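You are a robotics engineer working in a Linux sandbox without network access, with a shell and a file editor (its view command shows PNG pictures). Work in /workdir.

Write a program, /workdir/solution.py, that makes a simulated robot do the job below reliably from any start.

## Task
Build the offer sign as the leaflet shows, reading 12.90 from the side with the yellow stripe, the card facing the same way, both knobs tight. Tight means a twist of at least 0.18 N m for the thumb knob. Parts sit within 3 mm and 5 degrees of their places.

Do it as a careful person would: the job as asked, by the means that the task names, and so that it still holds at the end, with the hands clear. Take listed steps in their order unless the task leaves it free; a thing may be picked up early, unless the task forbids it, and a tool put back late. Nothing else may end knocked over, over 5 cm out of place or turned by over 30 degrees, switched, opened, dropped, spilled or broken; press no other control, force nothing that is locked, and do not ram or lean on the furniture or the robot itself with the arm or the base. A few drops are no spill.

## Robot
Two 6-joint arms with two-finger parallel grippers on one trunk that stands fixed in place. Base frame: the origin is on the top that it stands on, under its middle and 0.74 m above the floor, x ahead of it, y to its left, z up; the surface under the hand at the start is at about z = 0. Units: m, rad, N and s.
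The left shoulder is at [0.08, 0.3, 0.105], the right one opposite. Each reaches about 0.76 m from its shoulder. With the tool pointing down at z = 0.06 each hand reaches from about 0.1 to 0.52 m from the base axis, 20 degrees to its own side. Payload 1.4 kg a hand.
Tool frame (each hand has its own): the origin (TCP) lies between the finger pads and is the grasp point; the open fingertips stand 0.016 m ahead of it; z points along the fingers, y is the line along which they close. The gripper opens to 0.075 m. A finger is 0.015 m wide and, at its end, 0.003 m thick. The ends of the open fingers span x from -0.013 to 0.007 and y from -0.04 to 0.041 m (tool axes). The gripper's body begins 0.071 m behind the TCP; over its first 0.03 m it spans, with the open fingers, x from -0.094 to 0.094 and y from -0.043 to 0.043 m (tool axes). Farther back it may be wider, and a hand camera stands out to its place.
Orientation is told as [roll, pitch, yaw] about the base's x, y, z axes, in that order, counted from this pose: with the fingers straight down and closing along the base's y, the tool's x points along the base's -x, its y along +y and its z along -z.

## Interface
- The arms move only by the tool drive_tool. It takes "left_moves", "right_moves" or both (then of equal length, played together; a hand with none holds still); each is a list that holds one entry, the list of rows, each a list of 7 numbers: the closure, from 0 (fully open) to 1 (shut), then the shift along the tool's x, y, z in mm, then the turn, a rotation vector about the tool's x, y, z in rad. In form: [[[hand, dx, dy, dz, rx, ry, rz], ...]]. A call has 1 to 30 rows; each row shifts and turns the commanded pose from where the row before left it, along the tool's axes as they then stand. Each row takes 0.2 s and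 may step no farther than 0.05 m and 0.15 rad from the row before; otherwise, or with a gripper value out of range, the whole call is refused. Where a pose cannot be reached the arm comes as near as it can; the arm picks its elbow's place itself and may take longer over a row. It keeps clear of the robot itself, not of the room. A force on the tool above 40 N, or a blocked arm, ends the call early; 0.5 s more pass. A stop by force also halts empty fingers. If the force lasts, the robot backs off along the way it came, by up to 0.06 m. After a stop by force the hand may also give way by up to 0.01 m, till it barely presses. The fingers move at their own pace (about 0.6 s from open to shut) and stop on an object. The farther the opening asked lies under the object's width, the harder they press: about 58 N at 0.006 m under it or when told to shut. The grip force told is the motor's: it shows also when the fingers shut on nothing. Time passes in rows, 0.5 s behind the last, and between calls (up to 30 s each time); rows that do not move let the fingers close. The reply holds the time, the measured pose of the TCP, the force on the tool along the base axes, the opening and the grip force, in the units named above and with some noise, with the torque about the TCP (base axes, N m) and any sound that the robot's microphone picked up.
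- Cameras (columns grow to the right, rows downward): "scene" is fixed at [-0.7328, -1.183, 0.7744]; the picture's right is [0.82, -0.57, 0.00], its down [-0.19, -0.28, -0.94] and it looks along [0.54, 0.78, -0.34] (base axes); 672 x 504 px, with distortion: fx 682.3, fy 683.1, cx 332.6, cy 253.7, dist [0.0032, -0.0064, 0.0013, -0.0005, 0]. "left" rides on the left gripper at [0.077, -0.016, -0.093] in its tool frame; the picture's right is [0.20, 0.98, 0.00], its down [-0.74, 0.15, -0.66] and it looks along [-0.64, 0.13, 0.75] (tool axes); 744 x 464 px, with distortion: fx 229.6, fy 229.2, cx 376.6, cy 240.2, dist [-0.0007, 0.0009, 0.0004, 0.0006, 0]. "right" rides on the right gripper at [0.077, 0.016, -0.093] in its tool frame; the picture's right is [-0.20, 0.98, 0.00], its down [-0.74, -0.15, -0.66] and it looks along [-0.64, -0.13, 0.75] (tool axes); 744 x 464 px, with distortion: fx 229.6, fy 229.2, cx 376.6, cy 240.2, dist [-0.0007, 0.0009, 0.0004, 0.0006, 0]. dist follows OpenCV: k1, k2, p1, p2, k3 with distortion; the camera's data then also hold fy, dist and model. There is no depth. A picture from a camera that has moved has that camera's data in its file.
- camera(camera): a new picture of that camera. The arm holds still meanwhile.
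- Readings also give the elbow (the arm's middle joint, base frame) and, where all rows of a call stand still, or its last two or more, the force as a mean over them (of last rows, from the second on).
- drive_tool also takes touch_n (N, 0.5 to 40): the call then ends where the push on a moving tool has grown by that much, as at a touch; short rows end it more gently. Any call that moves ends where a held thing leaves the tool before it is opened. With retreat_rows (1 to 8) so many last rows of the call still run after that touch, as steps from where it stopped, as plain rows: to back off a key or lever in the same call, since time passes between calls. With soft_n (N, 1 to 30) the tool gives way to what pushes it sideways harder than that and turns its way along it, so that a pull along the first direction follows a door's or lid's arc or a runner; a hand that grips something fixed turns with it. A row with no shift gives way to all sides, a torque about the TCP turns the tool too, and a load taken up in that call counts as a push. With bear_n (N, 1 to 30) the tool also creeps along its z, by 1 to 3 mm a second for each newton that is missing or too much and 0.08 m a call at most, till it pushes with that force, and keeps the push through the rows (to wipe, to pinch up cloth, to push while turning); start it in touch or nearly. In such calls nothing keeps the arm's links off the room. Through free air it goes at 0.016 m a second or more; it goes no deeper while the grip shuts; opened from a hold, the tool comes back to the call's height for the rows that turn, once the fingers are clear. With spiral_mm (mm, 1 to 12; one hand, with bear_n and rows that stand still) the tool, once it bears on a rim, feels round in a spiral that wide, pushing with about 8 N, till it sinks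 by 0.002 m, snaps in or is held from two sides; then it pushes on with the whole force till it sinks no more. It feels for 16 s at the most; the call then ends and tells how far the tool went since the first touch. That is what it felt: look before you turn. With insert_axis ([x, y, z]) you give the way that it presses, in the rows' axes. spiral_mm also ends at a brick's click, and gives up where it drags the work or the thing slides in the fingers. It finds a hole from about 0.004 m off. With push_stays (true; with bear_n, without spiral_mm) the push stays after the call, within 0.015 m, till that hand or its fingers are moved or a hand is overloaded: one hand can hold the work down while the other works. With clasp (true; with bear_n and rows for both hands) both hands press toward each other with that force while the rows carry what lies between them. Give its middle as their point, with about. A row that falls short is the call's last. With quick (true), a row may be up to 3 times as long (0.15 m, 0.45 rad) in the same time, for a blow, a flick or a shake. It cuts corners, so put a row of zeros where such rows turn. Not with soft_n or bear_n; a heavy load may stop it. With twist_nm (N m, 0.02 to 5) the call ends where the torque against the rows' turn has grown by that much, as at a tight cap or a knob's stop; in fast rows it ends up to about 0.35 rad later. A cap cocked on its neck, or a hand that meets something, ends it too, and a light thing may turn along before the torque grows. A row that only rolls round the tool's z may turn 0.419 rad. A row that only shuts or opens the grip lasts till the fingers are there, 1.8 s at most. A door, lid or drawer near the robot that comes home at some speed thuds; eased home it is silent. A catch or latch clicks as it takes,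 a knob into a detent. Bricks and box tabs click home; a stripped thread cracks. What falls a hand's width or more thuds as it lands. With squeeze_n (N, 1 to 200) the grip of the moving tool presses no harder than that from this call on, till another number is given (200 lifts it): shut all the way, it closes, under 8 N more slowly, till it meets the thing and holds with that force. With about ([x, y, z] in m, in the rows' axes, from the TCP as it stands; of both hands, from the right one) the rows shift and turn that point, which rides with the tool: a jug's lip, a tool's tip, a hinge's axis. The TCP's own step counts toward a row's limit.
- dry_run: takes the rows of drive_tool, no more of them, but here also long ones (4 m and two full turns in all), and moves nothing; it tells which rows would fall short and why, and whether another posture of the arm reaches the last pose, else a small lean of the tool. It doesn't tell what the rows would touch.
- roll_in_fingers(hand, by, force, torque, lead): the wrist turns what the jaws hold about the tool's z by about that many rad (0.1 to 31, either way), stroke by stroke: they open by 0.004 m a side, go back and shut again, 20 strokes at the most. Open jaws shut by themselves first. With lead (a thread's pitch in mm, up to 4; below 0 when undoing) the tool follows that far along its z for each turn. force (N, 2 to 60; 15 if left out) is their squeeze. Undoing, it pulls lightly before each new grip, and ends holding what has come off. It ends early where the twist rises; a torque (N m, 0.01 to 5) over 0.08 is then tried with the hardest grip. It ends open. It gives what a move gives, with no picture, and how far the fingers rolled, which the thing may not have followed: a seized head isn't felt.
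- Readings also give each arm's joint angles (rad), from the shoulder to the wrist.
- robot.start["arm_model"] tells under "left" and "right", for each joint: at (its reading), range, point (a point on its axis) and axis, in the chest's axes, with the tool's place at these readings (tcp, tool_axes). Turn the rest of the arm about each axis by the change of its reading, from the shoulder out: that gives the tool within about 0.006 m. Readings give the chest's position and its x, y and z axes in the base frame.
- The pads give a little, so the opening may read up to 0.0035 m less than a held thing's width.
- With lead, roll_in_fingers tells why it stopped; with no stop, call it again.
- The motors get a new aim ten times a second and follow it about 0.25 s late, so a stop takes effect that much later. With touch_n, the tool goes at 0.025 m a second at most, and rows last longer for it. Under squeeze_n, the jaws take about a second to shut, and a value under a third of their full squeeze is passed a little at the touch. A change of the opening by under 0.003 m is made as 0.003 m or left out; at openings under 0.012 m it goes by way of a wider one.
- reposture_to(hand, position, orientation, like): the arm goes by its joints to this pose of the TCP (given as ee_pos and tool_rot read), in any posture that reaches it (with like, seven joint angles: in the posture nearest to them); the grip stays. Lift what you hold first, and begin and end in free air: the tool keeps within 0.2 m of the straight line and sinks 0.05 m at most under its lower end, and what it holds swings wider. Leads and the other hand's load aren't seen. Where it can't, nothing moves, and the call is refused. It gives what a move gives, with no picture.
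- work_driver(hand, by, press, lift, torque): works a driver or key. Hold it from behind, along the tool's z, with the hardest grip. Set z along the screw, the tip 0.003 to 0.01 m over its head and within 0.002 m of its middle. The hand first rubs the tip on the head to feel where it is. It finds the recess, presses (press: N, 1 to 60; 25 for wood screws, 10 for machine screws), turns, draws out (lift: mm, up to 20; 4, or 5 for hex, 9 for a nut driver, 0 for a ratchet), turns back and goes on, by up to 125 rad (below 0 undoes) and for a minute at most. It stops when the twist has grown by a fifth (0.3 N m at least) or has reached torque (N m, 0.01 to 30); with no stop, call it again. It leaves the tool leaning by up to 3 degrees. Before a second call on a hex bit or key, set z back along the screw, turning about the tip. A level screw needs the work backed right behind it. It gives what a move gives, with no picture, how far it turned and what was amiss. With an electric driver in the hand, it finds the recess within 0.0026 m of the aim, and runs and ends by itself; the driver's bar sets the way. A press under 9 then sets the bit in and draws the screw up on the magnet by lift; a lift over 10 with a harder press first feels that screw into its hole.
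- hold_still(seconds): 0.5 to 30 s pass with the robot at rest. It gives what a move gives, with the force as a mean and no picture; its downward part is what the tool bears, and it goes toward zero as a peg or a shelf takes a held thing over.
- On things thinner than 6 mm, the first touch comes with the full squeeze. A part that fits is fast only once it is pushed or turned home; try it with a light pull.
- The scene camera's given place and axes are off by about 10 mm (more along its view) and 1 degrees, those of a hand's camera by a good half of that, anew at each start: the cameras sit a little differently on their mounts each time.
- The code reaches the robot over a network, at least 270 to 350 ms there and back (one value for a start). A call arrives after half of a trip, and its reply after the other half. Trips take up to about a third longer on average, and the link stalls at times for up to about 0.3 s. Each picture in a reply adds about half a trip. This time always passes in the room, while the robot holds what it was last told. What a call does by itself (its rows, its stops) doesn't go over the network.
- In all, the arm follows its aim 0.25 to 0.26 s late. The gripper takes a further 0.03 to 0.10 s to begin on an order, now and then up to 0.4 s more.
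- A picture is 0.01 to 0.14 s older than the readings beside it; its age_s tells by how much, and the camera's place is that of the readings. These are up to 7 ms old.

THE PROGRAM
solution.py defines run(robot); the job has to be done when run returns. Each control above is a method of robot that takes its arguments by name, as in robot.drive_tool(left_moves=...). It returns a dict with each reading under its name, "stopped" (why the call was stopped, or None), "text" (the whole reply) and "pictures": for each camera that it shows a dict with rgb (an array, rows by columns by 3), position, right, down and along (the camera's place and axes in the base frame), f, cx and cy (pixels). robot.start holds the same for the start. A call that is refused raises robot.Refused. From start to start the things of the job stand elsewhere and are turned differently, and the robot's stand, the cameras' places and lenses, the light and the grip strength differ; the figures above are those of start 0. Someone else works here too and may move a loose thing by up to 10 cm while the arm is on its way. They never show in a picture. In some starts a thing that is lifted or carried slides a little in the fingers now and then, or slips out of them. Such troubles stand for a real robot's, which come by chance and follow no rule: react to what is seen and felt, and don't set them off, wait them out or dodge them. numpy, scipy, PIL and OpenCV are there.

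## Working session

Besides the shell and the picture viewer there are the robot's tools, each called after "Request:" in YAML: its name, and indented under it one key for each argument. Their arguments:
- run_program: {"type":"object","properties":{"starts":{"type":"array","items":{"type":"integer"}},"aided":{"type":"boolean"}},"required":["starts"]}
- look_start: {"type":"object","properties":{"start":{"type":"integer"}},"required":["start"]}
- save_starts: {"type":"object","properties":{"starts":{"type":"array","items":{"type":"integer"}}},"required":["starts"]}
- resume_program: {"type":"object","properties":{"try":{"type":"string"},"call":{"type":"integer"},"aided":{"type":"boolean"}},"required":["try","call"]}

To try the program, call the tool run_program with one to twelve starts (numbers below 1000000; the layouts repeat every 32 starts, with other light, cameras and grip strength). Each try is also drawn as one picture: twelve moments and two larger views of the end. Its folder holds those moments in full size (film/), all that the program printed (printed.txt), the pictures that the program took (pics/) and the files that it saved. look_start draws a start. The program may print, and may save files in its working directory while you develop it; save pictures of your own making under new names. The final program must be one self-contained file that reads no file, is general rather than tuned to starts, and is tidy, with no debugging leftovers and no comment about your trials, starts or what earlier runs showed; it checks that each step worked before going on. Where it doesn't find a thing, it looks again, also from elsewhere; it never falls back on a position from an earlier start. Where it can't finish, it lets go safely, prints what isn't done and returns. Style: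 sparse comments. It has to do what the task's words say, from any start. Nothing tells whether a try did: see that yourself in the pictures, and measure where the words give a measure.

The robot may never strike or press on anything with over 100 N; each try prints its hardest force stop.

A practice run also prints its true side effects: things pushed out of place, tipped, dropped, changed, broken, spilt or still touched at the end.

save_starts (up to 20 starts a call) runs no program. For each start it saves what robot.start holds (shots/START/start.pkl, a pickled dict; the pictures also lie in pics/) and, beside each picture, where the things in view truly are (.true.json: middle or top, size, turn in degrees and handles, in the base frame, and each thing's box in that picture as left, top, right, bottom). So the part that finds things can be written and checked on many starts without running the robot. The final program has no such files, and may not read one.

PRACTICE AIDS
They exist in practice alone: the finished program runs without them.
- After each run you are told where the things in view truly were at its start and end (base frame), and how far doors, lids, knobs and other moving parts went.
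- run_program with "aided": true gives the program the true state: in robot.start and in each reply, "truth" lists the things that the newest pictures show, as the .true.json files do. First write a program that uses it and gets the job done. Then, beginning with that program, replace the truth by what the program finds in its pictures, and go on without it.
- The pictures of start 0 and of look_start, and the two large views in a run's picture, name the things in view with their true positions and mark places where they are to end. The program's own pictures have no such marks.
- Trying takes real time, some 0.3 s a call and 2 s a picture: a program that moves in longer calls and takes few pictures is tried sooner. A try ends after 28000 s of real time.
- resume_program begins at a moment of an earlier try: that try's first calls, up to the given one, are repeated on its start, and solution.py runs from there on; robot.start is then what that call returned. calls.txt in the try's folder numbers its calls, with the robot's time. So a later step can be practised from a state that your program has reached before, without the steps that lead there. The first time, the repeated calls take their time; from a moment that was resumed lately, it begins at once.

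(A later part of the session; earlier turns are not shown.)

```bash
cd /workdir && cat src/a_geom.py src/b_arm.py src/c_shapes.py
```

```text
"""Build the offer sign: posts, tile rail, 12.90, card rail, card, top rail and two knobs."""
import copy
import itertools
from collections import namedtuple
from contextlib import suppress
from functools import cache, cached_property, partial

import cv2
import numpy as np
from scipy.linalg import block_diag
from scipy.optimize import linear_sum_assignment
from scipy.spatial.transform import Rotation

EX, EY, EZ = np.eye(3)
MM = 0.001
RNG = np.random.default_rng(0)


class Failure(Exception):
    """The job can't be finished."""


class OutOfReach(Failure):
    """A thing can neither be grasped nor drawn nearer."""


class RowUpset(Failure):
    """A tile that had been fitted has left its place."""


class Trouble(Failure):
    """A step did not work out; the job looks again and tries anew."""


class Astray(Trouble):
    """A thing is not where it was taken to be."""

    def __init__(self, thing):
        super().__init__(f"the {thing.name} is not where it was")
        self.thing = thing


# ---------------------------------------------------------------- geometry

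def rot(axis, angle):
    c, s = np.cos(angle), np.sin(angle)
    i, j = (axis + 1) % 3, (axis + 2) % 3
    R = np.zeros(np.shape(angle) + (3, 3))
    R[..., axis, axis] = 1
    R[..., i, i] = R[..., j, j] = c
    R[..., j, i], R[..., i, j] = s, -s
    return R


def exp_rot(v):
    v = np.array(v, float)
    return Rotation.from_rotvec(v.reshape(-1, 3)).as_matrix().reshape(v.shape + (3,))


def log_rot(R):
    return Rotation.from_matrix(R.reshape(-1, 3, 3).copy()).as_rotvec().reshape(R.shape[:-1])


def frame(p=(0, 0, 0), R=np.eye(3)):
    T = np.zeros(np.broadcast_shapes(np.shape(p)[:-1], R.shape[:-2]) + (4, 4))
    T[..., :3, :3], T[..., :3, 3], T[..., 3, 3] = R, p, 1
    return T


def pos(T):
    return T[..., :3, 3]


def axes(T):
    return T[..., :3, :3]


def turned(R, v):
    return (R @ np.asarray(v, float)[..., None])[..., 0]


def inv(T):
    back = axes(T).swapaxes(-1, -2)
    return frame(-turned(back, pos(T)), back)


def apply(T, points):
    points = np.asarray(points, float)
    if points.ndim == 1:
        return turned(axes(T), points) + pos(T)
    return points @ axes(T).swapaxes(-1, -2) + pos(T)[..., None, :]


def shifted(T, d):
    return frame(pos(T) + d, axes(T))


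def nudged(T, d):
    """T shifted by d[:3] and turned about its own origin by d[3:], both in the outer axes."""
    return frame(pos(T) + d[..., :3], exp_rot(d[..., 3:]) @ axes(T))


def between(A, B):
    return np.concatenate([pos(B) - pos(A), log_rot(axes(B) @ axes(A).swapaxes(-1, -2))], -1)


def twists(R, centre):
    """Columns: how a shift along, and a turn about, the axes R at centre move the origin."""
    return np.block([[R, np.cross(centre, R.T).T], [np.zeros((3, 3)), R]])


def yaw_of(T):
    return np.arctan2(T[..., 1, 0], T[..., 0, 0])


def wrap(a, period=2 * np.pi):
    return (a + period / 2) % period - period / 2


def norm(v):
    return np.sqrt(np.einsum("...i,...i", v, v))


def unit(v):
    return v / np.maximum(norm(v), 1e-12)[..., None]


def grid(*values):
    return np.array(list(itertools.product(*values)), float)


def ramp(x, zero, one):
    return np.clip((x - zero) / (one - zero), 0, 1)
# ---------------------------------------------------------------- the arms

DOWN = np.diag([-1.0, 1.0, -1.0])
LOW = np.array([-2.58, -1.535, 0.035, -1.535, -1.535, -2.059])
HIGH = np.array([2.58, 2.059, 3.054, 1.535, 1.535, 2.059])
UPPER_ARM, FOREARM, WRIST_DROP = 0.264, np.array([0.245, 0, 0.06]), 0.074
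ELBOW_BEND = np.arctan2(FOREARM[2], FOREARM[0])
WRIST_TO_TCP = np.array([0.044, 0, 0.1663])
STIFFNESS = np.array([80.0, 80, 80, 10, 10, 10])
FRICTION_LAG = np.array([7, 15, 14, 14, 12, 11]) * 1e-3
FULL_GAP = 0.075

# Rows of an arm's calibration: per joint an offset, a drift, sag under weight, play against the
# travel, play under weight and a gain; then the mount's and the camera's six small errors.
OFFSET, DRIFT, SAG, PLAY, SLACK, GAIN, MOUNT, LENS = range(8)
CAL_MEAN, CAL_SPREAD = np.zeros((2, 8, 6))
CAL_MEAN[SAG] = np.array([0, 0.8, 1.4, 4, 1, 0]) * 1e-3
CAL_MEAN[PLAY] = np.array([-3, -1, -0.4, -0.8, -1.5, -1.7]) * 1e-3
CAL_MEAN[MOUNT, 4] = -0.013
CAL_SPREAD[:] = np.array([[10, 12, 12, 45, 28, 45], [1, 2, 1.2, 1.5, 2.5, 2.5], [0, 0.7, 1.2, 3, 3, 3],
                          [1.5, 1, 1, 1.2, 2.5, 2], [0, 1.5, 0.5, 2, 2, 2], [3, 3, 2, 2, 4, 2],
                          [12, 6, 4, 10, 10, 8], [5, 5, 5, 7, 7, 7]]) * 1e-3


def chain(q):
    """Joint points, joint axes and the tool's frame, counted from the shoulder."""
    q = np.moveaxis(q, -1, 0)
    swing = rot(2, q[0])
    wrist = swing @ rot(1, q[1] + q[2] + q[3] - np.pi)
    hand = wrist @ rot(0, q[4])
    R = hand @ rot(2, q[5]) @ DOWN
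    shoulder = 0.02 * swing[..., 0]
    elbow = shoulder + UPPER_ARM * (swing @ rot(1, q[1]))[..., 2]
    knuckle = elbow + swing @ rot(1, q[1] + q[2] - np.pi / 2) @ FOREARM
    centre = knuckle - WRIST_DROP * wrist[..., 2]
    points = np.stack([0 * shoulder, shoulder, elbow, knuckle, centre, centre], -2)
    pitch = swing[..., 1]
    spindles = np.stack([swing[..., 2], pitch, pitch, pitch, wrist[..., 0], hand[..., 2]], -2)
    return points, spindles, frame(centre + R @ WRIST_TO_TCP, R)


def joint_angles(T):
    """Inverse of chain; NaN where the pose is out of reach."""
    centre = pos(T) - axes(T) @ WRIST_TO_TCP
    swing = np.arctan2(centre[..., 1], centre[..., 0])
    M = rot(2, -swing) @ axes(T) @ DOWN
    pitch = np.arctan2(M[..., 0, 2], M[..., 2, 2])
    r = norm(centre[..., :2]) - 0.02 + WRIST_DROP * np.sin(pitch)
    z = centre[..., 2] + WRIST_DROP * np.cos(pitch)
    fore = norm(FOREARM)
    c = (r * r + z * z - UPPER_ARM ** 2 - fore ** 2) / (2 * UPPER_ARM * fore)
    bend = np.arccos(np.where((abs(c) < 1) & (norm(centre[..., :2]) > 0.05), c, np.nan))
    lean = np.arctan2(r, z) - np.arctan2(fore * np.sin(bend), UPPER_ARM + fore * np.cos(bend))
    elbow = bend + ELBOW_BEND
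    return np.stack([swing, lean, elbow, pitch + np.pi - lean - elbow,
                     -np.arcsin(np.clip(M[..., 1, 2], -1, 1)),
                     np.arctan2(M[..., 1, 0], M[..., 1, 1])], -1)


def within_limits(q, margin=0.05):
    return ((q > LOW + margin) & (q < HIGH - margin)).all(-1) & (q[..., 2] > ELBOW_BEND + 0.2)


def weight_torque(q):
    points, spindles, tool = chain(q)
    centres = np.concatenate([(points[..., 1:5, :] + points[..., 2:, :]) / 2,
                              apply(tool, [[-0.04, 0, -0.095]])], -2)
    weights = -9.81 * np.array([1.47, 0.98, 0.47, 0.35, 0.6])
    borne = np.triu(np.ones((6, 6)))[:, 1:] * weights
    levers = borne @ centres - borne.sum(1)[:, None] * points
    return (np.cross(levers, EZ) * spindles).sum(-1)


def finger_thickness(z):
    return np.interp(z, [-0.053, -0.012, 0.016], [0.0245, 0.0072, 0.0023])


FINGER_BACK = np.array([[-53, -48, -39, -29, -14, 16], [-91, -72, -56, -45, -30, -6]]) * MM


def finger_back(z):
    return np.interp(z, *FINGER_BACK)


def finger_balls():
    """Balls (x, y, z, radius) that fill a finger, with small ones along its edges; y counts from the pad."""
    balls = []
    for z in np.array([14.5, 9, 3, -4, -12, -21, -31, -43, -60]) * MM:
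        r = finger_thickness(z) / 2
        back, front = finger_back(z + r / 3) + r, 0.007 - r
        count = int((front - back) / max(1.8 * r, 0.007)) + 2
        balls += [(x, r, z, r) for x in np.linspace(back, front, count)]
    balls += [(finger_back(z) + 0.0015, 0.0015, z, 0.0015) for z in np.arange(0.006, -0.016, -0.004)]
    balls += [(0.0055, 0.0015, z, 0.0015) for z in np.arange(-0.002, -0.025, -0.006)]
    balls += [(0.005, finger_thickness(z) - 0.002, z, 0.003) for z in np.arange(-0.025, -0.06, -0.008)]
    for x in np.arange(-0.031, -0.09, -0.0065):
        z = np.interp(x, *FINGER_BACK[::-1])
        balls += [(x + 0.002, y, z - 0.003, 0.0035) for y in (0.0055, finger_thickness(z) - 0.002)]
    return np.array(balls)


FINGER, LIMB_BALLS = finger_balls(), 13
PALM = np.vstack([grid(np.linspace(-0.085, -0.003, 6), [-0.034, -0.016, 0, 0.016, 0.034], [-0.079], [0.0105]),
                  grid([-0.022, -0.011, 0], [-0.018, -0.006, 0.006, 0.018], [-0.07], [0.008]),
                  grid([-0.044], [0], [-0.105, -0.13, -0.16, -0.19], [0.033]),
                  [(x, -0.003 - 0.17 * x, -0.111, 0.007) for x in np.arange(0, 0.07, 0.011)],
                  [(0.088, -0.019, -0.106, 0.017)]])


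def pose_told(reply, name):
    turn = Rotation.from_euler("xyz", reply[name + "_tool_rot"]).as_matrix()
    return frame(reply[name + "_ee_pos"], turn @ DOWN)


def camera_told(shot):
    return frame(shot["position"], exp_rot(log_rot(np.array([shot["right"], shot["down"], shot["along"]]).T)))


class Arm:
    """An arm's state as read, and its true shape as far as the pictures have told it."""

    def __init__(self, name, index):
        self.name, self.side = name, 1 if name == "left" else -1
        self.home = np.array([0.06, 0.3 * self.side, 0.105])
        self.cal, self.slots = CAL_MEAN.copy(), index + np.arange(CAL_MEAN.size).reshape(8, 6)
        self.q = self.aim = self.goal = None
        self.way, self.lean, self.seen_at, self.bias = np.zeros((4, 6))
        self.lag = FRICTION_LAG.copy()
        self.gap, self.closure, self.held, self.held_gap = FULL_GAP, 0.0, None, 0.0

    def has_lost(self):
        return self.held is not None and self.gap < 0.45 * self.held_gap

    def read(self, reply):
        q = np.array(reply[self.name + "_joint angles"])[[0, 1, 3, 4, 5, 6]]
        self.q = (q - [0, 0, 0, 0, np.pi / 2, 0]) * [-self.side, 1, 1, 1, self.side, self.side]
        self.gap = reply[self.name + "_finger_gap"]
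        self.read_pose(pose_told(reply, self.name))

    def read_pose(self, T):
        """A told pose has finer steps than the told joint angles."""
        q = joint_angles(shifted(T, -self.home))
        if abs(q - self.q).max() < 0.1:
            self.q = q

    def terms(self, q, way):
        torque, one = weight_torque(q), np.ones_like(q)
        return np.stack([one, one, torque, way * one, np.tanh(torque / 0.03),
                         q - [0, 0.5, 1.3, 1, 0, 0]], -2)

    def error(self, q, way):
        return (self.terms(q, way) * self.cal[:MOUNT]).sum(-2)

    def mount(self):
        return nudged(frame(self.home), self.cal[MOUNT])

    def lens(self):
        s = self.side
        R = np.array([[0.2028 * s, 0.9792, 0], [-0.7388, 0.153 * s, -0.6563],
                      [-0.6427, 0.1331 * s, 0.7545]]).T
        return nudged(frame([0.0775, -0.0168 * s, -0.0938], exp_rot(log_rot(R))), self.cal[LENS])

    def links(self, q=None, way=0):
        if q is None:
            q, way = self.q, self.way
        points, spindles, tool = chain(q + self.error(q, way))
        mount = self.mount()
        return apply(mount, points), spindles @ axes(mount).T, mount @ tool

    def tool(self, q=None, way=0):
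        return self.links(q, way)[2]

    def solve(self, T, way=0):
        """The readings at which the tool truly stands at T."""
        q = joint_angles(inv(self.mount()) @ T)
        return q - self.error(q - self.cal[OFFSET], way)

    def jacobian(self, q, way=0):
        points, spindles, _ = self.links(q, way)
        return np.vstack([np.cross(points, spindles).T, spindles.T])

    def balls(self, q, gap):
        """Centres and radii of balls that fill the arm, the fingers first."""
        points, spindles, tool = self.links(q)
        hand = np.vstack([FINGER, FINGER * [1, -1, 1, 1], PALM * [1, self.side, 1, 1]])
        spread = np.repeat([EY / 2, -EY / 2, 0 * EY], [len(FINGER), len(FINGER), len(PALM)], 0)
        shoulder, elbow, knuckle, centre = np.moveaxis(points[..., 1:5, :], -2, 0)
        bow = unit(np.cross(knuckle - elbow, spindles[..., 2, :]))
        motor = spindles[..., 4, :]
        limbs = [(shoulder + t * (elbow - shoulder), 0.048) for t in (0.4, 0.6, 0.8, 1)]
        limbs += [(elbow + t * (knuckle - elbow) + 0.045 * (1 - t) * bow, 0.04)
                  for t in (0.2, 0.36, 0.52, 0.68, 0.84)]
        limbs += [(knuckle, 0.048), (centre + 0.045 * motor, 0.036), (centre + 0.08 * motor, 0.039),
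                  ((knuckle + centre) / 2 + 0.04 * motor, 0.036)]
        centres = np.concatenate([apply(tool, hand[:, :3] + np.multiply.outer(gap, spread)),
                                  np.stack([c for c, _ in limbs], -2)], -2)
        return centres, np.r_[hand[:, 3], [r for _, r in limbs]]
# ---------------------------------------------------------------- the parts' shapes

DARK, WHITE, RED, YELLOW, GREEN, WOOD, METAL = range(7)
QUARTER = np.pi / 2
UPRIGHT = np.eye(3)[None]
SPOKES, FACETS = rot(2, (np.arange(24) + [[0], [0.5]]) * np.pi / 12)[..., 0]


class Shape:
    """Edges to be found in pictures, boxes to keep clear of, and a coloured skin.

    It is given in mm with z from the foot, and kept in m about its middle. x runs along
    the part, and its printed side faces -y.
    """

    def __init__(self, size, colour):
        self.size, self.colour = np.array(size) * MM, colour
        self.edges, self.boxes = np.zeros((0, 13)), np.zeros((0, 6))
        self.skin, self.halo = np.zeros((0, 7)), np.zeros((0, 10))
        self.badge = None

    def point(self, p):
        return np.asarray(p, float) * MM - self.size[2] / 2 * EZ

    def edge(self, a, b, face, other, outline_only=False):
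        self.edges = np.vstack([self.edges, np.r_[self.point(a), self.point(b), face, other, outline_only]])

    def box(self, size, at=(0, 0, 0), edges=True, foot=True, painted=True, solid=True):
        half = np.array(size) / 2
        middle = at + half[2] * EZ
        if solid:
            self.boxes = np.vstack([self.boxes, np.r_[self.point(middle), half * MM]])
        for i, j, k in ((0, 1, 2), (1, 2, 0), (2, 0, 1)):
            u, v, w = np.eye(3)[[i, j, k]]
            for a, b in grid([-1, 1], [-1, 1]):
                centre = middle + a * half[i] * u + b * half[j] * v
                if edges and (foot or centre[2] > at[2]):
                    self.edge(centre - half[k] * w, centre + half[k] * w, a * u, b * v)
                for t in spaced(size[k], 30, 2) if painted else ():
                    p = self.point(centre + 5 * (a * u + b * v) + t * w)
                    self.halo = np.vstack([self.halo, np.r_[p, a * u, b * v, min(size[k] / 2, 30)]])
            for a in (-1, 1) if painted else ():
                face = self.spots(middle + a * half[k] * w, size[i] * u, size[j] * v, a * w)
                self.skin = np.vstack([self.skin, face])
        return self

    def spots(self, middle, u, v, face):
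        steps = grid(*(np.linspace(-1, 1, max(round(n / 24), 1 + (n > 10) + (n > 26))) * (n > 10) * (n / 2 - 3.5)
                       for n in (norm(u), norm(v))))
        area = norm(u) * norm(v) / len(steps)
        return np.array([np.r_[self.point(middle + a * unit(u) + b * unit(v)), face, area] for a, b in steps])

    def loop(self, corners, face):
        for a, b in zip(corners, np.roll(corners, -1, 0)):
            self.edge(a, b, face, face)
        return self

    def patch(self, middle, size, face=EZ, colour=None):
        u, v = size[0] * EX, size[1] * np.cross(face, EX)
        if colour is not None:
            kept = (self.skin[:, 3:6] @ face < 0.5) | (
                abs((self.skin[:, :3] - self.point(middle)) @ unit(np.array([u, v])).T)
                > (np.array(size) / 2 + 2) * MM).any(1)
            self.skin = self.skin[kept]
            self.badge = colour, self.spots(middle, u, v, face)
        return self.loop([middle + (a * u + b * v) / 2 for a, b in ((-1, -1), (1, -1), (1, 1), (-1, 1))], face)

    def rod(self, radius, foot, top):
        for spoke, before, after in zip(SPOKES, np.roll(FACETS, 1, 0), FACETS):
            self.edge(radius * spoke + foot * EZ, radius * spoke + top * EZ, before, after, outline_only=True)
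        return self

    def ring(self, radius, z, face):
        for a, b, facet in zip(SPOKES, np.roll(SPOKES, -1, 0), FACETS):
            self.edge(radius * a + z * EZ, radius * b + z * EZ, facet, face)
        return self

    @cached_property
    def rim(self):
        """Points all over the shape's edges, to test it against obstacles while it is carried."""
        return np.vstack([box[:3] + grid(*(np.linspace(-h, h, int(h / 0.011) + 2) for h in box[3:]))
                          for box in self.boxes])

    @cached_property
    def weight(self):
        return 9.81 * (2400 if self.colour == METAL else 850) * 8 * self.boxes[:, 3:].prod(1).sum()

    def resting(self, turns):
        """The shape's poses on the table, turned as given."""
        return frame(-(turns[..., 2, :] @ self.edges[:, :3].T).min(-1, keepdims=True) * EZ, turns)


def spaced(length, step, least):
    count = max(round(length / step), least)
    return ((np.arange(count) + 0.5) / count - 0.5) * length


def rail(height, colour):
    return Shape((236, 24, height), colour).box((236, 24, height))


SPAN = 100
BASE = Shape((260, 96, 36), DARK).box((260, 96, 12)).patch((0, -35, 15), (121, 17), EZ, YELLOW)
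TILE_RAIL = rail(14, RED).patch((0, 0, 14), (160, 15))
CARD_RAIL = rail(20, WHITE).patch((0, 0, 20), (171, 4.6)).patch((0, 0, 0), (160, 15), -EZ)
TOP_RAIL = rail(12, DARK).patch((0, 0, 0), (171, 4.6), -EZ)
for end in (-SPAN, SPAN):
    BASE.box((26, 26, 24), (end, 0, 12), foot=False, painted=False).patch((end, 0, 36), (12.8, 12.8))
    TILE_RAIL.patch((end, 0, 14), (12.7, 12.7)).patch((end, 0, 0), (12.7, 12.7), -EZ)
    CARD_RAIL.patch((end, 0, 20), (12.8, 12.8)).patch((end, 0, 0), (12.8, 12.8), -EZ)
    TOP_RAIL.loop(3.75 * rot(2, np.arange(8) * np.pi / 4)[..., 0] + (end, 0, 12), EZ)
POST = (Shape((20, 20, 170), METAL).box((12, 12, 148)).box((20, 20, 4), (0, 0, 22), painted=False)
        .rod(3, 148, 170).ring(3, 170, EZ).box((5, 5, 22), (0, 0, 148), edges=False, painted=False))
HOLDER = Shape((200, 80, 24), WOOD).box((200, 80, 24))
CARD = Shape((170, 4, 62), WHITE).box((170, 4, 62)).patch((-55, -2, 30.5), (50, 49), -EY, GREEN)
KNOB = (Shape((28, 28, 20), DARK).box((23, 23, 14), (0, 0, 6), edges=False, solid=False)
        .ring(12.5, 20, EZ).rod(13.8, 6.5, 18).ring(13.5, 6, -EZ).rod(7.5, 0, 6).ring(7.2, 0, -EZ))
for size, z in (((18, 18, 13), 6.5), ((25, 9, 13), 6.5), ((9, 25, 13), 6.5), ((10, 10, 6.5), 0)):
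    KNOB.box(size, (0, 0, z), edges=False, painted=False)
TILE_WIDTHS = {"1": 31, "2": 35, ".": 17, "9": 36, "0": 37, "3": 34, "6": 36}
TILES = {mark: Shape((width, 14, 50), YELLOW).box((width, 14, 50)) for mark, width in TILE_WIDTHS.items()}
LEAFLET = (Shape((420, 2, 297), WHITE).box((420, 2, 297)).patch((100.5, -1, 47), (181, 65), -EY, DARK)
           .box((420, 70, 200), (0, 36, 0), edges=False, painted=False))
LEAFLET_LEAN = rot(0, -0.47)
HALF_TURNS = np.array([np.eye(3), rot(0, np.pi), rot(1, np.pi), rot(2, np.pi)])


def rests_of(shape):
    """The turns in which a shape may be found on the table, but for its yaw and for half turns."""
    if shape is POST:
        return rot(1, np.array([QUARTER]))
    if shape is CARD:
        return rot(0, np.array([-QUARTER]))
    if shape is KNOB:
        return rot(0, np.array([0, 0.75, QUARTER, np.pi]))
    if shape in TILES.values():
        return np.array([np.eye(3), rot(0, -QUARTER), rot(1, QUARTER)])
    return UPRIGHT if shape is HOLDER else rot(0, np.array([0, QUARTER]))


def stances_of(shape):
    """The turns in which a shape may be set down: the usual ones, and all."""
    turns = rests_of(shape)[:, None] @ HALF_TURNS
    return turns[0, turns[0, :, 2, 2] > -0.5], turns[abs(turns[..., 2, :]).max(-1) > 0.99]


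def open_fingers(side):
    """The edges of the open fingers that stand out against the room in the hand's own camera."""
    shape, toward_lens = Shape((0, 0, 0), METAL), unit(np.array([0.7, 0, -0.7]))
    lines = [(k, a, b) for k in (-1, 1) for a, b in (((7, 2.85, 15), (7, 7.63, -12)),
                                                     ((7, 7.63, -12), (7, 23, -48.7)),
                                                     ((-7.1, 0, 14.2), (-54.1, 2.36, -41.6)))]
    lines += [(1, (6, 0, 15.7), (-6, 0, 14.3)), (-1, (4, 24.4, -62.6), (-27, 24.4, -62.6)),
              (1, (4, 26, -68.8), (-18, 26, -68.8))]
    for k, *ends in lines:
        a, b = (np.array(ends) + [0, 37.45, 0]) * [1, k * side, 1]
        shape.edge(a, b, toward_lens, toward_lens)
    return shape
```

```bash
cd /workdir && cat src/h_plan.py src/i_drive.py
```

```text
# ---------------------------------------------------------------- keeping clear

# The walls and the neighbouring kit, and what is assumed until the table has been looked over,
# all in the frame of the sign's base.
SURROUNDINGS = [block((-2, 2), (0.48, 1.5), (-0.1, 1)), block((-2, -0.87), (-1, 1), (-0.1, 1)),
                block((0.585, 1.6), (-0.08, 0.5), (-0.1, 0.08)), block((0.75, 1.6), (0.2, 0.5), (-0.1, 0.27))]
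UNSEEN = [block((-0.8, 0.8), (-0.12, 0.5), (-0.1, 0.165)), block((-0.3, 0.8), (0.26, 0.5), (-0.1, 0.26))]
SHOULDERS = [block((0.01, 0.11), (y - 0.05, y + 0.05), (0.03, 0.16)) for y in (0.3, -0.3)]
# The robot may refuse to bring these balls together.
HAND_BULK = np.array([[-0.028, 0, -0.052, 0.09], [0.075, -0.028, -0.12, 0.03]])
ARM_FEET = grid([0.035], [0.3, -0.3], [0.03], [0.1])
LEVERS = np.array([0.4, 0.4, 0.35, 0.22, 0.2, 0.13])
LOW_THINGS = block((-1, 1), (-1, 1), (-0.1, 0.045))
ROOMY = 0.035
PARK = np.array([1.0, -0.45, 1.4, 1.3, 0, 0])


def mirrored(arm, q):
    """A posture of the left arm, as this arm takes it."""
    return q * [arm.side, 1, 1, 1, arm.side, arm.side]


def gaps_to_boxes(centres, radii, boxes):
    """How far each ball stays from all boxes, up to ROOMY."""
    points, radii = centres.reshape(-1, 3), np.broadcast_to(radii, centres.shape[:-1]).ravel()
    order, gaps = np.argsort(points[:, 2] - radii), np.full(len(points), ROOMY)
    points, radii = points[order], radii[order]
    lowest, reach = points[:, 2] - radii - ROOMY, radii.max() + ROOMY
    low, high = points.min(0) - reach, points.max(0) + reach
    for T, half in boxes:
        extent = abs(axes(T)) @ half
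        if (pos(T) + extent > low).all() and (pos(T) - extent < high).all():
            n = np.searchsorted(lowest, T[2, 3] + extent[2])
            outside = abs((points[:n] - pos(T)) @ axes(T)) - half
            depth = np.minimum(np.maximum(np.maximum(outside[:, 0], outside[:, 1]), outside[:, 2]), 0)
            gaps[:n] = np.minimum(gaps[:n], norm(np.maximum(outside, 0)) + depth - radii[:n])
    return gaps[np.argsort(order)].reshape(centres.shape[:-1])


def gaps_to_balls(centres, radii, others, other_radii):
    square = ((centres ** 2).sum(-1)[..., None] + (others ** 2).sum(-1)[..., None, :]
              - 2 * centres @ others.swapaxes(-1, -2))
    return (np.sqrt(np.maximum(square, 0)) - other_radii).min(-1) - radii


def gap_to_feet(arm, q):
    bulk = apply(arm.tool(q), HAND_BULK[:, :3] * [1, arm.side, 1])
    return gaps_to_balls(bulk, HAND_BULK[:, 3], ARM_FEET[:, :3], ARM_FEET[:, 3]).min(1)


def posture_pool(arm):
    """Random postures in which the hand is ahead of the robot and points downward, and the arm leans on its shoulder."""
    pool = []
    for q in RNG.uniform([-2, -0.9, 0.5, -1.2, -1.3, -1.95], [2, 1.6, 2.7, 1.47, 1.3, 1.95], (25, 10000, 6)):
        tool = shifted(chain(q)[2], arm.home)
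        q = q[(tool[:, 2, 3] > 0.06) & (tool[:, 2, 3] < 0.42) & (tool[:, 2, 2] < -0.2) & (tool[:, 0, 3] > 0)]
        pool.append(q[weight_torque(q)[:, 1] > 0.5])
    return np.vstack(pool)[:25000]


class Planner(Sight):
    """Works out postures and paths that keep the arms clear of everything known."""

    def __init__(self):
        super().__init__()
        self.base = self.add("base", BASE)
        self.unseen = UNSEEN
        self.pools = {arm: posture_pool(arm) for arm in self.arms}
        self.windows = {}

    def other(self, arm):
        return self.arms[arm is self.arms[0]]

    def obstacles(self, skip=()):
        if self.base.T is None:
            return list(FIXTURES)
        return self.boxes(skip) + SHOULDERS + [(self.base.T @ T, half) for T, half in SURROUNDINGS + self.unseen]

    def clearance(self, arm, q, gap, boxes, load=None, working=False, alone=False):
        """The narrowest gap for each posture; load is a carried thing's points in the tool's frame.

        At work the fingers' gaps count for more than they are. Alone, the other arm is taken to be parked.
        """
        if not len(q):
            return np.zeros(0)
        if len(q) > 400:
            gap = np.broadcast_to(gap, len(q))
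            return np.concatenate([self.clearance(arm, q[k], gap[k], boxes, load, working, alone)
                                   for k in np.array_split(np.arange(len(q)), len(q) // 300 + 1)])
        centres, radii = arm.balls(q, gap)
        fingers = 2 * len(FINGER)
        radii = radii + np.r_[np.zeros(fingers + len(PALM)), np.full(LIMB_BALLS, 0.006)]
        upper, upper_radii = centres[:, -LIMB_BALLS:][:, :4], radii[-LIMB_BALLS:][:4]
        hand = np.arange(len(radii) - LIMB_BALLS)
        if load is not None:
            centres = np.concatenate([apply(arm.tool(q), load), centres], 1)
            radii, hand = np.r_[np.zeros(len(load)), radii], np.arange(len(hand) + len(load))
        rest = np.r_[hand, len(hand) + np.arange(2, LIMB_BALLS)]
        around, below = gaps_to_boxes(centres[:, rest], radii[rest], boxes), centres[:, rest, 2] - radii[rest]
        if working:
            around[:, :fingers] *= 2.2
            below[:, :fingers] *= 6
        gaps = np.minimum(np.minimum(around, below).min(1),
                          gaps_to_balls(centres[:, hand[::3]], radii[hand[::3]], upper, upper_radii).min(1))
        gaps = np.minimum(gaps, 0.02 + gap_to_feet(arm, q) / 3 if working else gap_to_feet(arm, q))
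        other = self.other(arm)
        balls, sizes = other.balls(mirrored(other, PARK) if alone else other.q, other.gap)
        near = ((centres > balls.min(0) - 0.14) & (centres < balls.max(0) + 0.14)).all(-1).any(1)
        if near.any():
            kept = np.r_[0:fingers:4, fingers:len(sizes)]
            balls, sizes = balls[kept], sizes[kept]
            if other.held and not alone:
                carried = apply(other.tool(), self.load_of(other))[::2]
                balls, sizes = np.vstack([balls, carried]), np.r_[sizes, np.zeros(len(carried))]
            gaps[near] = np.minimum(gaps[near], gaps_to_balls(centres[near], radii, balls, sizes).min(1) - 0.015)
        return gaps

    def load_of(self, arm):
        return apply(arm.held.T, arm.held.shape.rim) if arm.held else None

    def route(self, arm, goal):
        """Corners of a joint path from the arm's posture to goal, found by growing a tree from either end."""
        boxes, load, ends = self.obstacles([arm.held]), self.load_of(arm), np.array([arm.goal, goal])
        levers = LEVERS + (0 if load is None else norm(load).max() / 2)
        clear = partial(self.clearance, arm, gap=max(arm.gap, FULL_GAP * (1 - arm.closure)), boxes=boxes, load=load)
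        if not within_limits(goal, 0):
            raise Trouble(f"out of the {arm.name} arm's reach")
        if clear(ends, boxes=[LOW_THINGS]).min() > 0.014:
            boxes.append(LOW_THINGS)
        room = clear(ends)

        def lengths(a, b):
            return norm((a[:, None] - b) * levers)

        def free_share(a, b):
            counts = (norm((b - a) * levers) / 0.012).astype(int) + 2
            which = np.repeat(np.arange(len(b)), counts)
            t = np.concatenate([np.arange(1, count + 1) / count for count in counts])
            q = b[which] + (1 - t[:, None]) * (a - b)[which]
            blocked = clear(q) < np.minimum((room + 0.15 * lengths(q, ends)).min(1) - 0.002, margin)
            shares = np.ones(len(b))
            np.minimum.at(shares, which[blocked], (t - 1 / counts[which])[blocked])
            return shares

        def straightened(path):
            path, corners = np.array(path), []
            while len(path) > 1:
                path = path[1 + max(np.flatnonzero(free_share(path[0], path[1:]) == 1), default=0):]
                corners.append(path[0])
            return corners

        trees = [[[end]] for end in ends]
        for attempt in range(200):
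            margin, side = np.interp(attempt, [8, 70], [0.028, 0.012]), attempt % 2
            nodes, others = (np.array([path[-1] for path in trees[k]]) for k in (side, 1 - side))
            gaps = lengths(nodes[-30:], others)
            k = gaps.min(1).argsort()[:6]
            pairs = np.c_[k + len(nodes) - len(gaps), gaps.argmin(1)[k]]
            for a, b in pairs[free_share(nodes[pairs[:, 0]], others[pairs[:, 1]]) == 1][:1]:
                return straightened((trees[side][a] + trees[1 - side][b][::-1])[::1 - 2 * side])
            origins = nodes[RNG.integers(len(nodes), size=24)]
            tools, steps = arm.tool(origins[:8]), RNG.uniform(0, 0.08, (2, 8, 1))
            targets = np.vstack([arm.solve(shifted(tools, steps[0] * EZ - steps[1] * tools[:, :3, 2])),
                                 origins[8:] + 0.35 * RNG.normal(size=(16, 6)), RNG.choice(self.pools[arm], 6),
                                 mirrored(arm, PARK)])
            targets = targets[within_limits(targets)]
            gaps = lengths(targets, nodes)
            parents = gaps.argmin(1)
            steps = (targets - nodes[parents]) * np.minimum(0.15 / (gaps.min(1) + 1e-6), 1)[:, None]
            shares = free_share(nodes[parents], nodes[parents] + steps)
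            trees[side] += [trees[side][k] + [nodes[k] + share * step]
                            for k, share, step in zip(parents, shares, steps) if share > 0.3]
        raise Trouble(f"no free way for the {arm.name} arm")

    def viewpoint(self, arm, points, merit, skip=(), taboo=()):
        """The posture from which the arm's camera sees points best, and its worth; taboo are further boxes.

        merit turns what shows (postures by points) and the rays from the points to the camera into a worth.
        """
        pool, picture = RNG.permutation(self.pools[arm])[:2500000 // len(points)], self.windows[arm]

        def view(q):
            cameras = arm.tool(q) @ arm.lens()
            shown = picture.lookup(picture.window, picture.pixels(apply(inv(cameras), points)))
            return shown, pos(cameras)[:, None] - points, q

        def worth(shown, rays, q):
            return merit(shown, rays, q) - 0.06 * norm((q - arm.goal) * LEVERS)

        pool = pool[np.argsort(-np.concatenate([worth(*view(q)) for q in np.array_split(pool, 16)]))]
        boxes, load, free = self.obstacles([arm.held]) + list(taboo), self.load_of(arm), []
        for q in np.array_split(pool[:3000], 15):
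            if len(free) < 60:
                free += list(q[self.clearance(arm, q, FULL_GAP, boxes, load) > 0.03])
        if not free:
            return arm.goal, -np.inf
        shown, rays, q = view(np.array(free[:80]))
        boxes, other = self.boxes([*skip, arm.held]), self.other(arm)
        own, sizes = arm.balls(q, FULL_GAP)
        for row, eye, centres in zip(shown, rays[:, 0] + points[0], own):
            balls = np.vstack([np.c_[centres, sizes][-LIMB_BALLS:], np.column_stack(other.balls(other.q, other.gap))])
            row *= ~(behind(eye, points, boxes, 0.001) | behind_balls(eye, points, balls))
        worths = worth(shown, rays, q)
        return q[worths.argmax()], worths.max()
# ---------------------------------------------------------------- driving

def rows_through(q):
    poses = chain(q)[2]
    steps = inv(poses[:-1]) @ poses[1:]
    return np.c_[pos(steps) / MM, log_rot(axes(steps))]


class Driver:
    """Sends joint paths as rows, leading each joint by the lag that its friction causes."""

    def __init__(self, robot, arms):
        self.robot, self.arms, self.reply = robot, arms, None
        self.take(robot.hold_still(seconds=1.5))
        self.tool_from_camera = {arm: inv(camera_told(robot.camera(camera=arm.name)["pictures"][arm.name]))
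                                 @ pose_told(self.reply, arm.name) for arm in arms}

    def take(self, reply):
        self.reply = reply
        for arm in self.arms:
            arm.read(reply)
        return reply

    def picture(self, arm):
        shot = self.robot.camera(camera=arm.name)["pictures"][arm.name]
        arm.read_pose(camera_told(shot) @ self.tool_from_camera[arm])
        return Picture(arm, self.arms, shot)

    def anchor(self, arm, aim):
        """Rows only add to the commanded pose, and one that falls short offsets it; this sets it outright."""
        for q in (aim, arm.q):
            T = shifted(chain(q)[2], arm.home)
            like = np.insert(q * [-arm.side, 1, 1, 1, arm.side, arm.side] + [0, 0, 0, 0, np.pi / 2, 0], 2, 0)
            angles = Rotation.from_matrix(axes(T) @ DOWN).as_euler("xyz")
            with suppress(self.robot.Refused):
                self.take(self.robot.reposture_to(hand=arm.name, position=pos(T).tolist(),
                                                  orientation=angles.tolist(), like=like.tolist()))
                break
        arm.aim, arm.goal, arm.lean = q.copy(), arm.q.copy(), np.zeros(6)

    def send(self, arm, aims, rest=2, **options):
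        path = [arm.aim]
        for aim in np.clip([*aims] + [aims[-1]] * rest, LOW + 0.004, HIGH - 0.004):
            for count in itertools.count(1):
                rows = rows_through(np.linspace(path[-1], aim, count + 1))
                if norm(rows[:, :3]).max() < 49 and norm(rows[:, 3:]).max() < 0.148:
                    break
            path += list(np.linspace(path[-1], aim, count + 1)[1:])
        path, later = np.array(path[:31]), path[31:]
        rows = np.c_[np.full(len(path) - 1, arm.closure), rows_through(path)].round(9)
        self.command(arm, moves=[rows.tolist()], **options)
        arm.aim = path[-1]
        if "out of reach" in self.reply["text"]:
            self.anchor(arm, arm.q)
        if later:
            self.send(arm, later, 0, **options)

    def command(self, arm, moves, **options):
        try:
            stopped = self.take(self.robot.drive_tool(**{arm.name + "_moves": moves}, **options))["stopped"]
        except self.robot.Refused as refusal:
            stopped = refusal
        if stopped or arm.has_lost():
            self.anchor(arm, arm.q)
            raise Astray(arm.held) if arm.has_lost() else Trouble(f"the {arm.name} arm stopped: {stopped}")

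    def allows(self, arm, q):
        """Whether the robot's guard against touching its own body lets an arm take a posture."""
        rows = np.c_[np.zeros(12), rows_through(np.linspace(arm.aim, q, 13))].round(9)
        with suppress(self.robot.Refused):
            text = self.robot.dry_run(**{arm.name + "_moves": [rows.tolist()]})["text"]
            return not ("robot's body" in text and "no clear posture" in text)
        return True

    def follow(self, arm, goals, push=None, rest=2, **options):
        """Take the joints through goals. With push, a lead for their aims, the hand is meant to touch."""
        aims, start, end = [], arm.q, goals[-1]
        busy = abs(np.array(goals) - start).max(0) > 0.0015
        for goal in goals:
            step = goal - arm.goal
            arm.lean = busy * np.where(abs(step) > 1e-4, np.sign(step), arm.lean)
            arm.way = np.clip(arm.way + busy * step / 0.002, -1, 1)
            aims.append(self.neutral(arm, goal) + arm.lean * arm.lag)
            arm.goal = goal
        self.send(arm, np.array(aims) + (0 if push is None else push), rest, **options)
        beyond = chain(arm.q)[2][2, 3] < chain(end)[2][2, 3]
        if push is None or beyond and not np.any(push):
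            miss = np.clip(end - arm.q, -0.012, 0.012) * abs(arm.lean) * (abs(arm.q - start) > 0.002)
            arm.bias = np.clip(arm.bias + 0.4 * miss, -0.02, 0.02)
            arm.lag = np.clip(arm.lag + 0.25 * miss * arm.lean, 0.5 * FRICTION_LAG, 1.8 * FRICTION_LAG)
        arm.goal = arm.q.copy()

    def travel(self, arm, corners):
        if abs(corners[-1] - arm.q).max() > 0.5:
            self.anchor(arm, arm.q)
        goals, last = [], arm.goal
        for corner in corners:
            poses = chain(np.linspace(last, corner, 9))[2]
            steps = between(poses[:-1], poses[1:])
            count = 3 + int(8 * max(norm(steps[:, :3]).max() / 0.04, norm(steps[:, 3:]).max() / 0.13))
            pace = np.minimum(np.minimum(np.arange(count), np.arange(count)[::-1]) * 0.45 + 0.25, 1)
            goals += list(last + (corner - last) * (pace.cumsum() / pace.sum())[:, None])
            last = corner
        self.follow(arm, goals)

    def rise(self, arm):
        """Straight up from wherever the hand is, pitching it only as far as the wrist needs."""
        T = chain(arm.q)[2]
        pitches = exp_rot(np.arange(0, 1.2, 0.03)[:, None] * -chain(arm.q)[1][1])
        goals = []
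        for lift in np.arange(0.02, max(0.245 - T[2, 3], 0.03), 0.02):
            q = joint_angles(frame(pos(T) + lift * EZ, pitches @ axes(T)))
            goals += list(q[within_limits(q)][:1])
        self.anchor(arm, goals[0] if goals else arm.q)
        if goals:
            self.follow(arm, goals)

    def reach(self, arm, poses):
        """Joint goals that take the tool through poses."""
        way = np.clip(arm.way + (arm.solve(poses[-1], arm.way) - arm.q) / 0.002, -1, 1)
        goals = arm.solve(np.array(poses), way)
        if not within_limits(goals, -0.01).all():
            raise Trouble(f"out of the {arm.name} arm's reach")
        return goals

    def line(self, arm, T, pace=0.004, push=None, **options):
        """Straight to T, at so many metres a row."""
        start = arm.tool()
        step = between(start, T)
        count = int(max(norm(step[:3]), norm(step[3:]) / 8) / pace) + 2
        self.follow(arm, self.reach(arm, nudged(start, step * np.linspace(0, 1, count + 1)[1:, None])), push, **options)

    def lead(self, arm, q, force, point):
        """How far the aims must lead for the hand to push with force at a point of the tool's frame."""
        return arm.jacobian(q).T @ np.r_[force, np.cross(apply(arm.tool(q), point), force)] / STIFFNESS

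    def neutral(self, arm, q):
        """The aim that would hold the arm at q if its joints had no friction."""
        return q + arm.bias + (self.lead(arm, q, arm.held.shape.weight * EZ, pos(arm.held.T)) if arm.held else 0)

    def settle(self, arm, T, points, tolerance, tries=6):
        """Jog sticking joints with short pulses till points of the tool lie as they would at T."""
        extra = np.full(6, 0.005)
        for _ in range(tries):
            if norm(apply(arm.tool(), points) - apply(T, points)).max() < tolerance:
                return True
            goal, start = self.reach(arm, [T])[0], arm.q
            way = np.sign(goal - start) * (abs(goal - start) > [0.001, 0.001, 0.001, 0.0015, 0.0015, 0.002])
            self.send(arm, self.neutral(arm, goal) + np.outer([1, 0], way * (arm.lag + extra)), rest=1)
            share = (arm.q - start) * way / np.maximum(abs(goal - start), 1e-4)
            extra += abs(way) * np.select([share < 0.3, share > 1.6], [0.003, -0.003], 0)
            arm.way = np.clip(arm.way + (arm.q - start) / 0.002, -1, 1)
            arm.goal, arm.lean = arm.q.copy(), np.zeros(6)
        return False

    def grip(self, arm, gap, squeeze=200):
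        arm.closure, arm.lean = float(np.clip(1 - gap / FULL_GAP, 0, 1)), np.zeros(6)
        self.send(arm, [self.neutral(arm, arm.q)], rest=4 if gap else 8, squeeze_n=squeeze)
        arm.goal = arm.q.copy()
```

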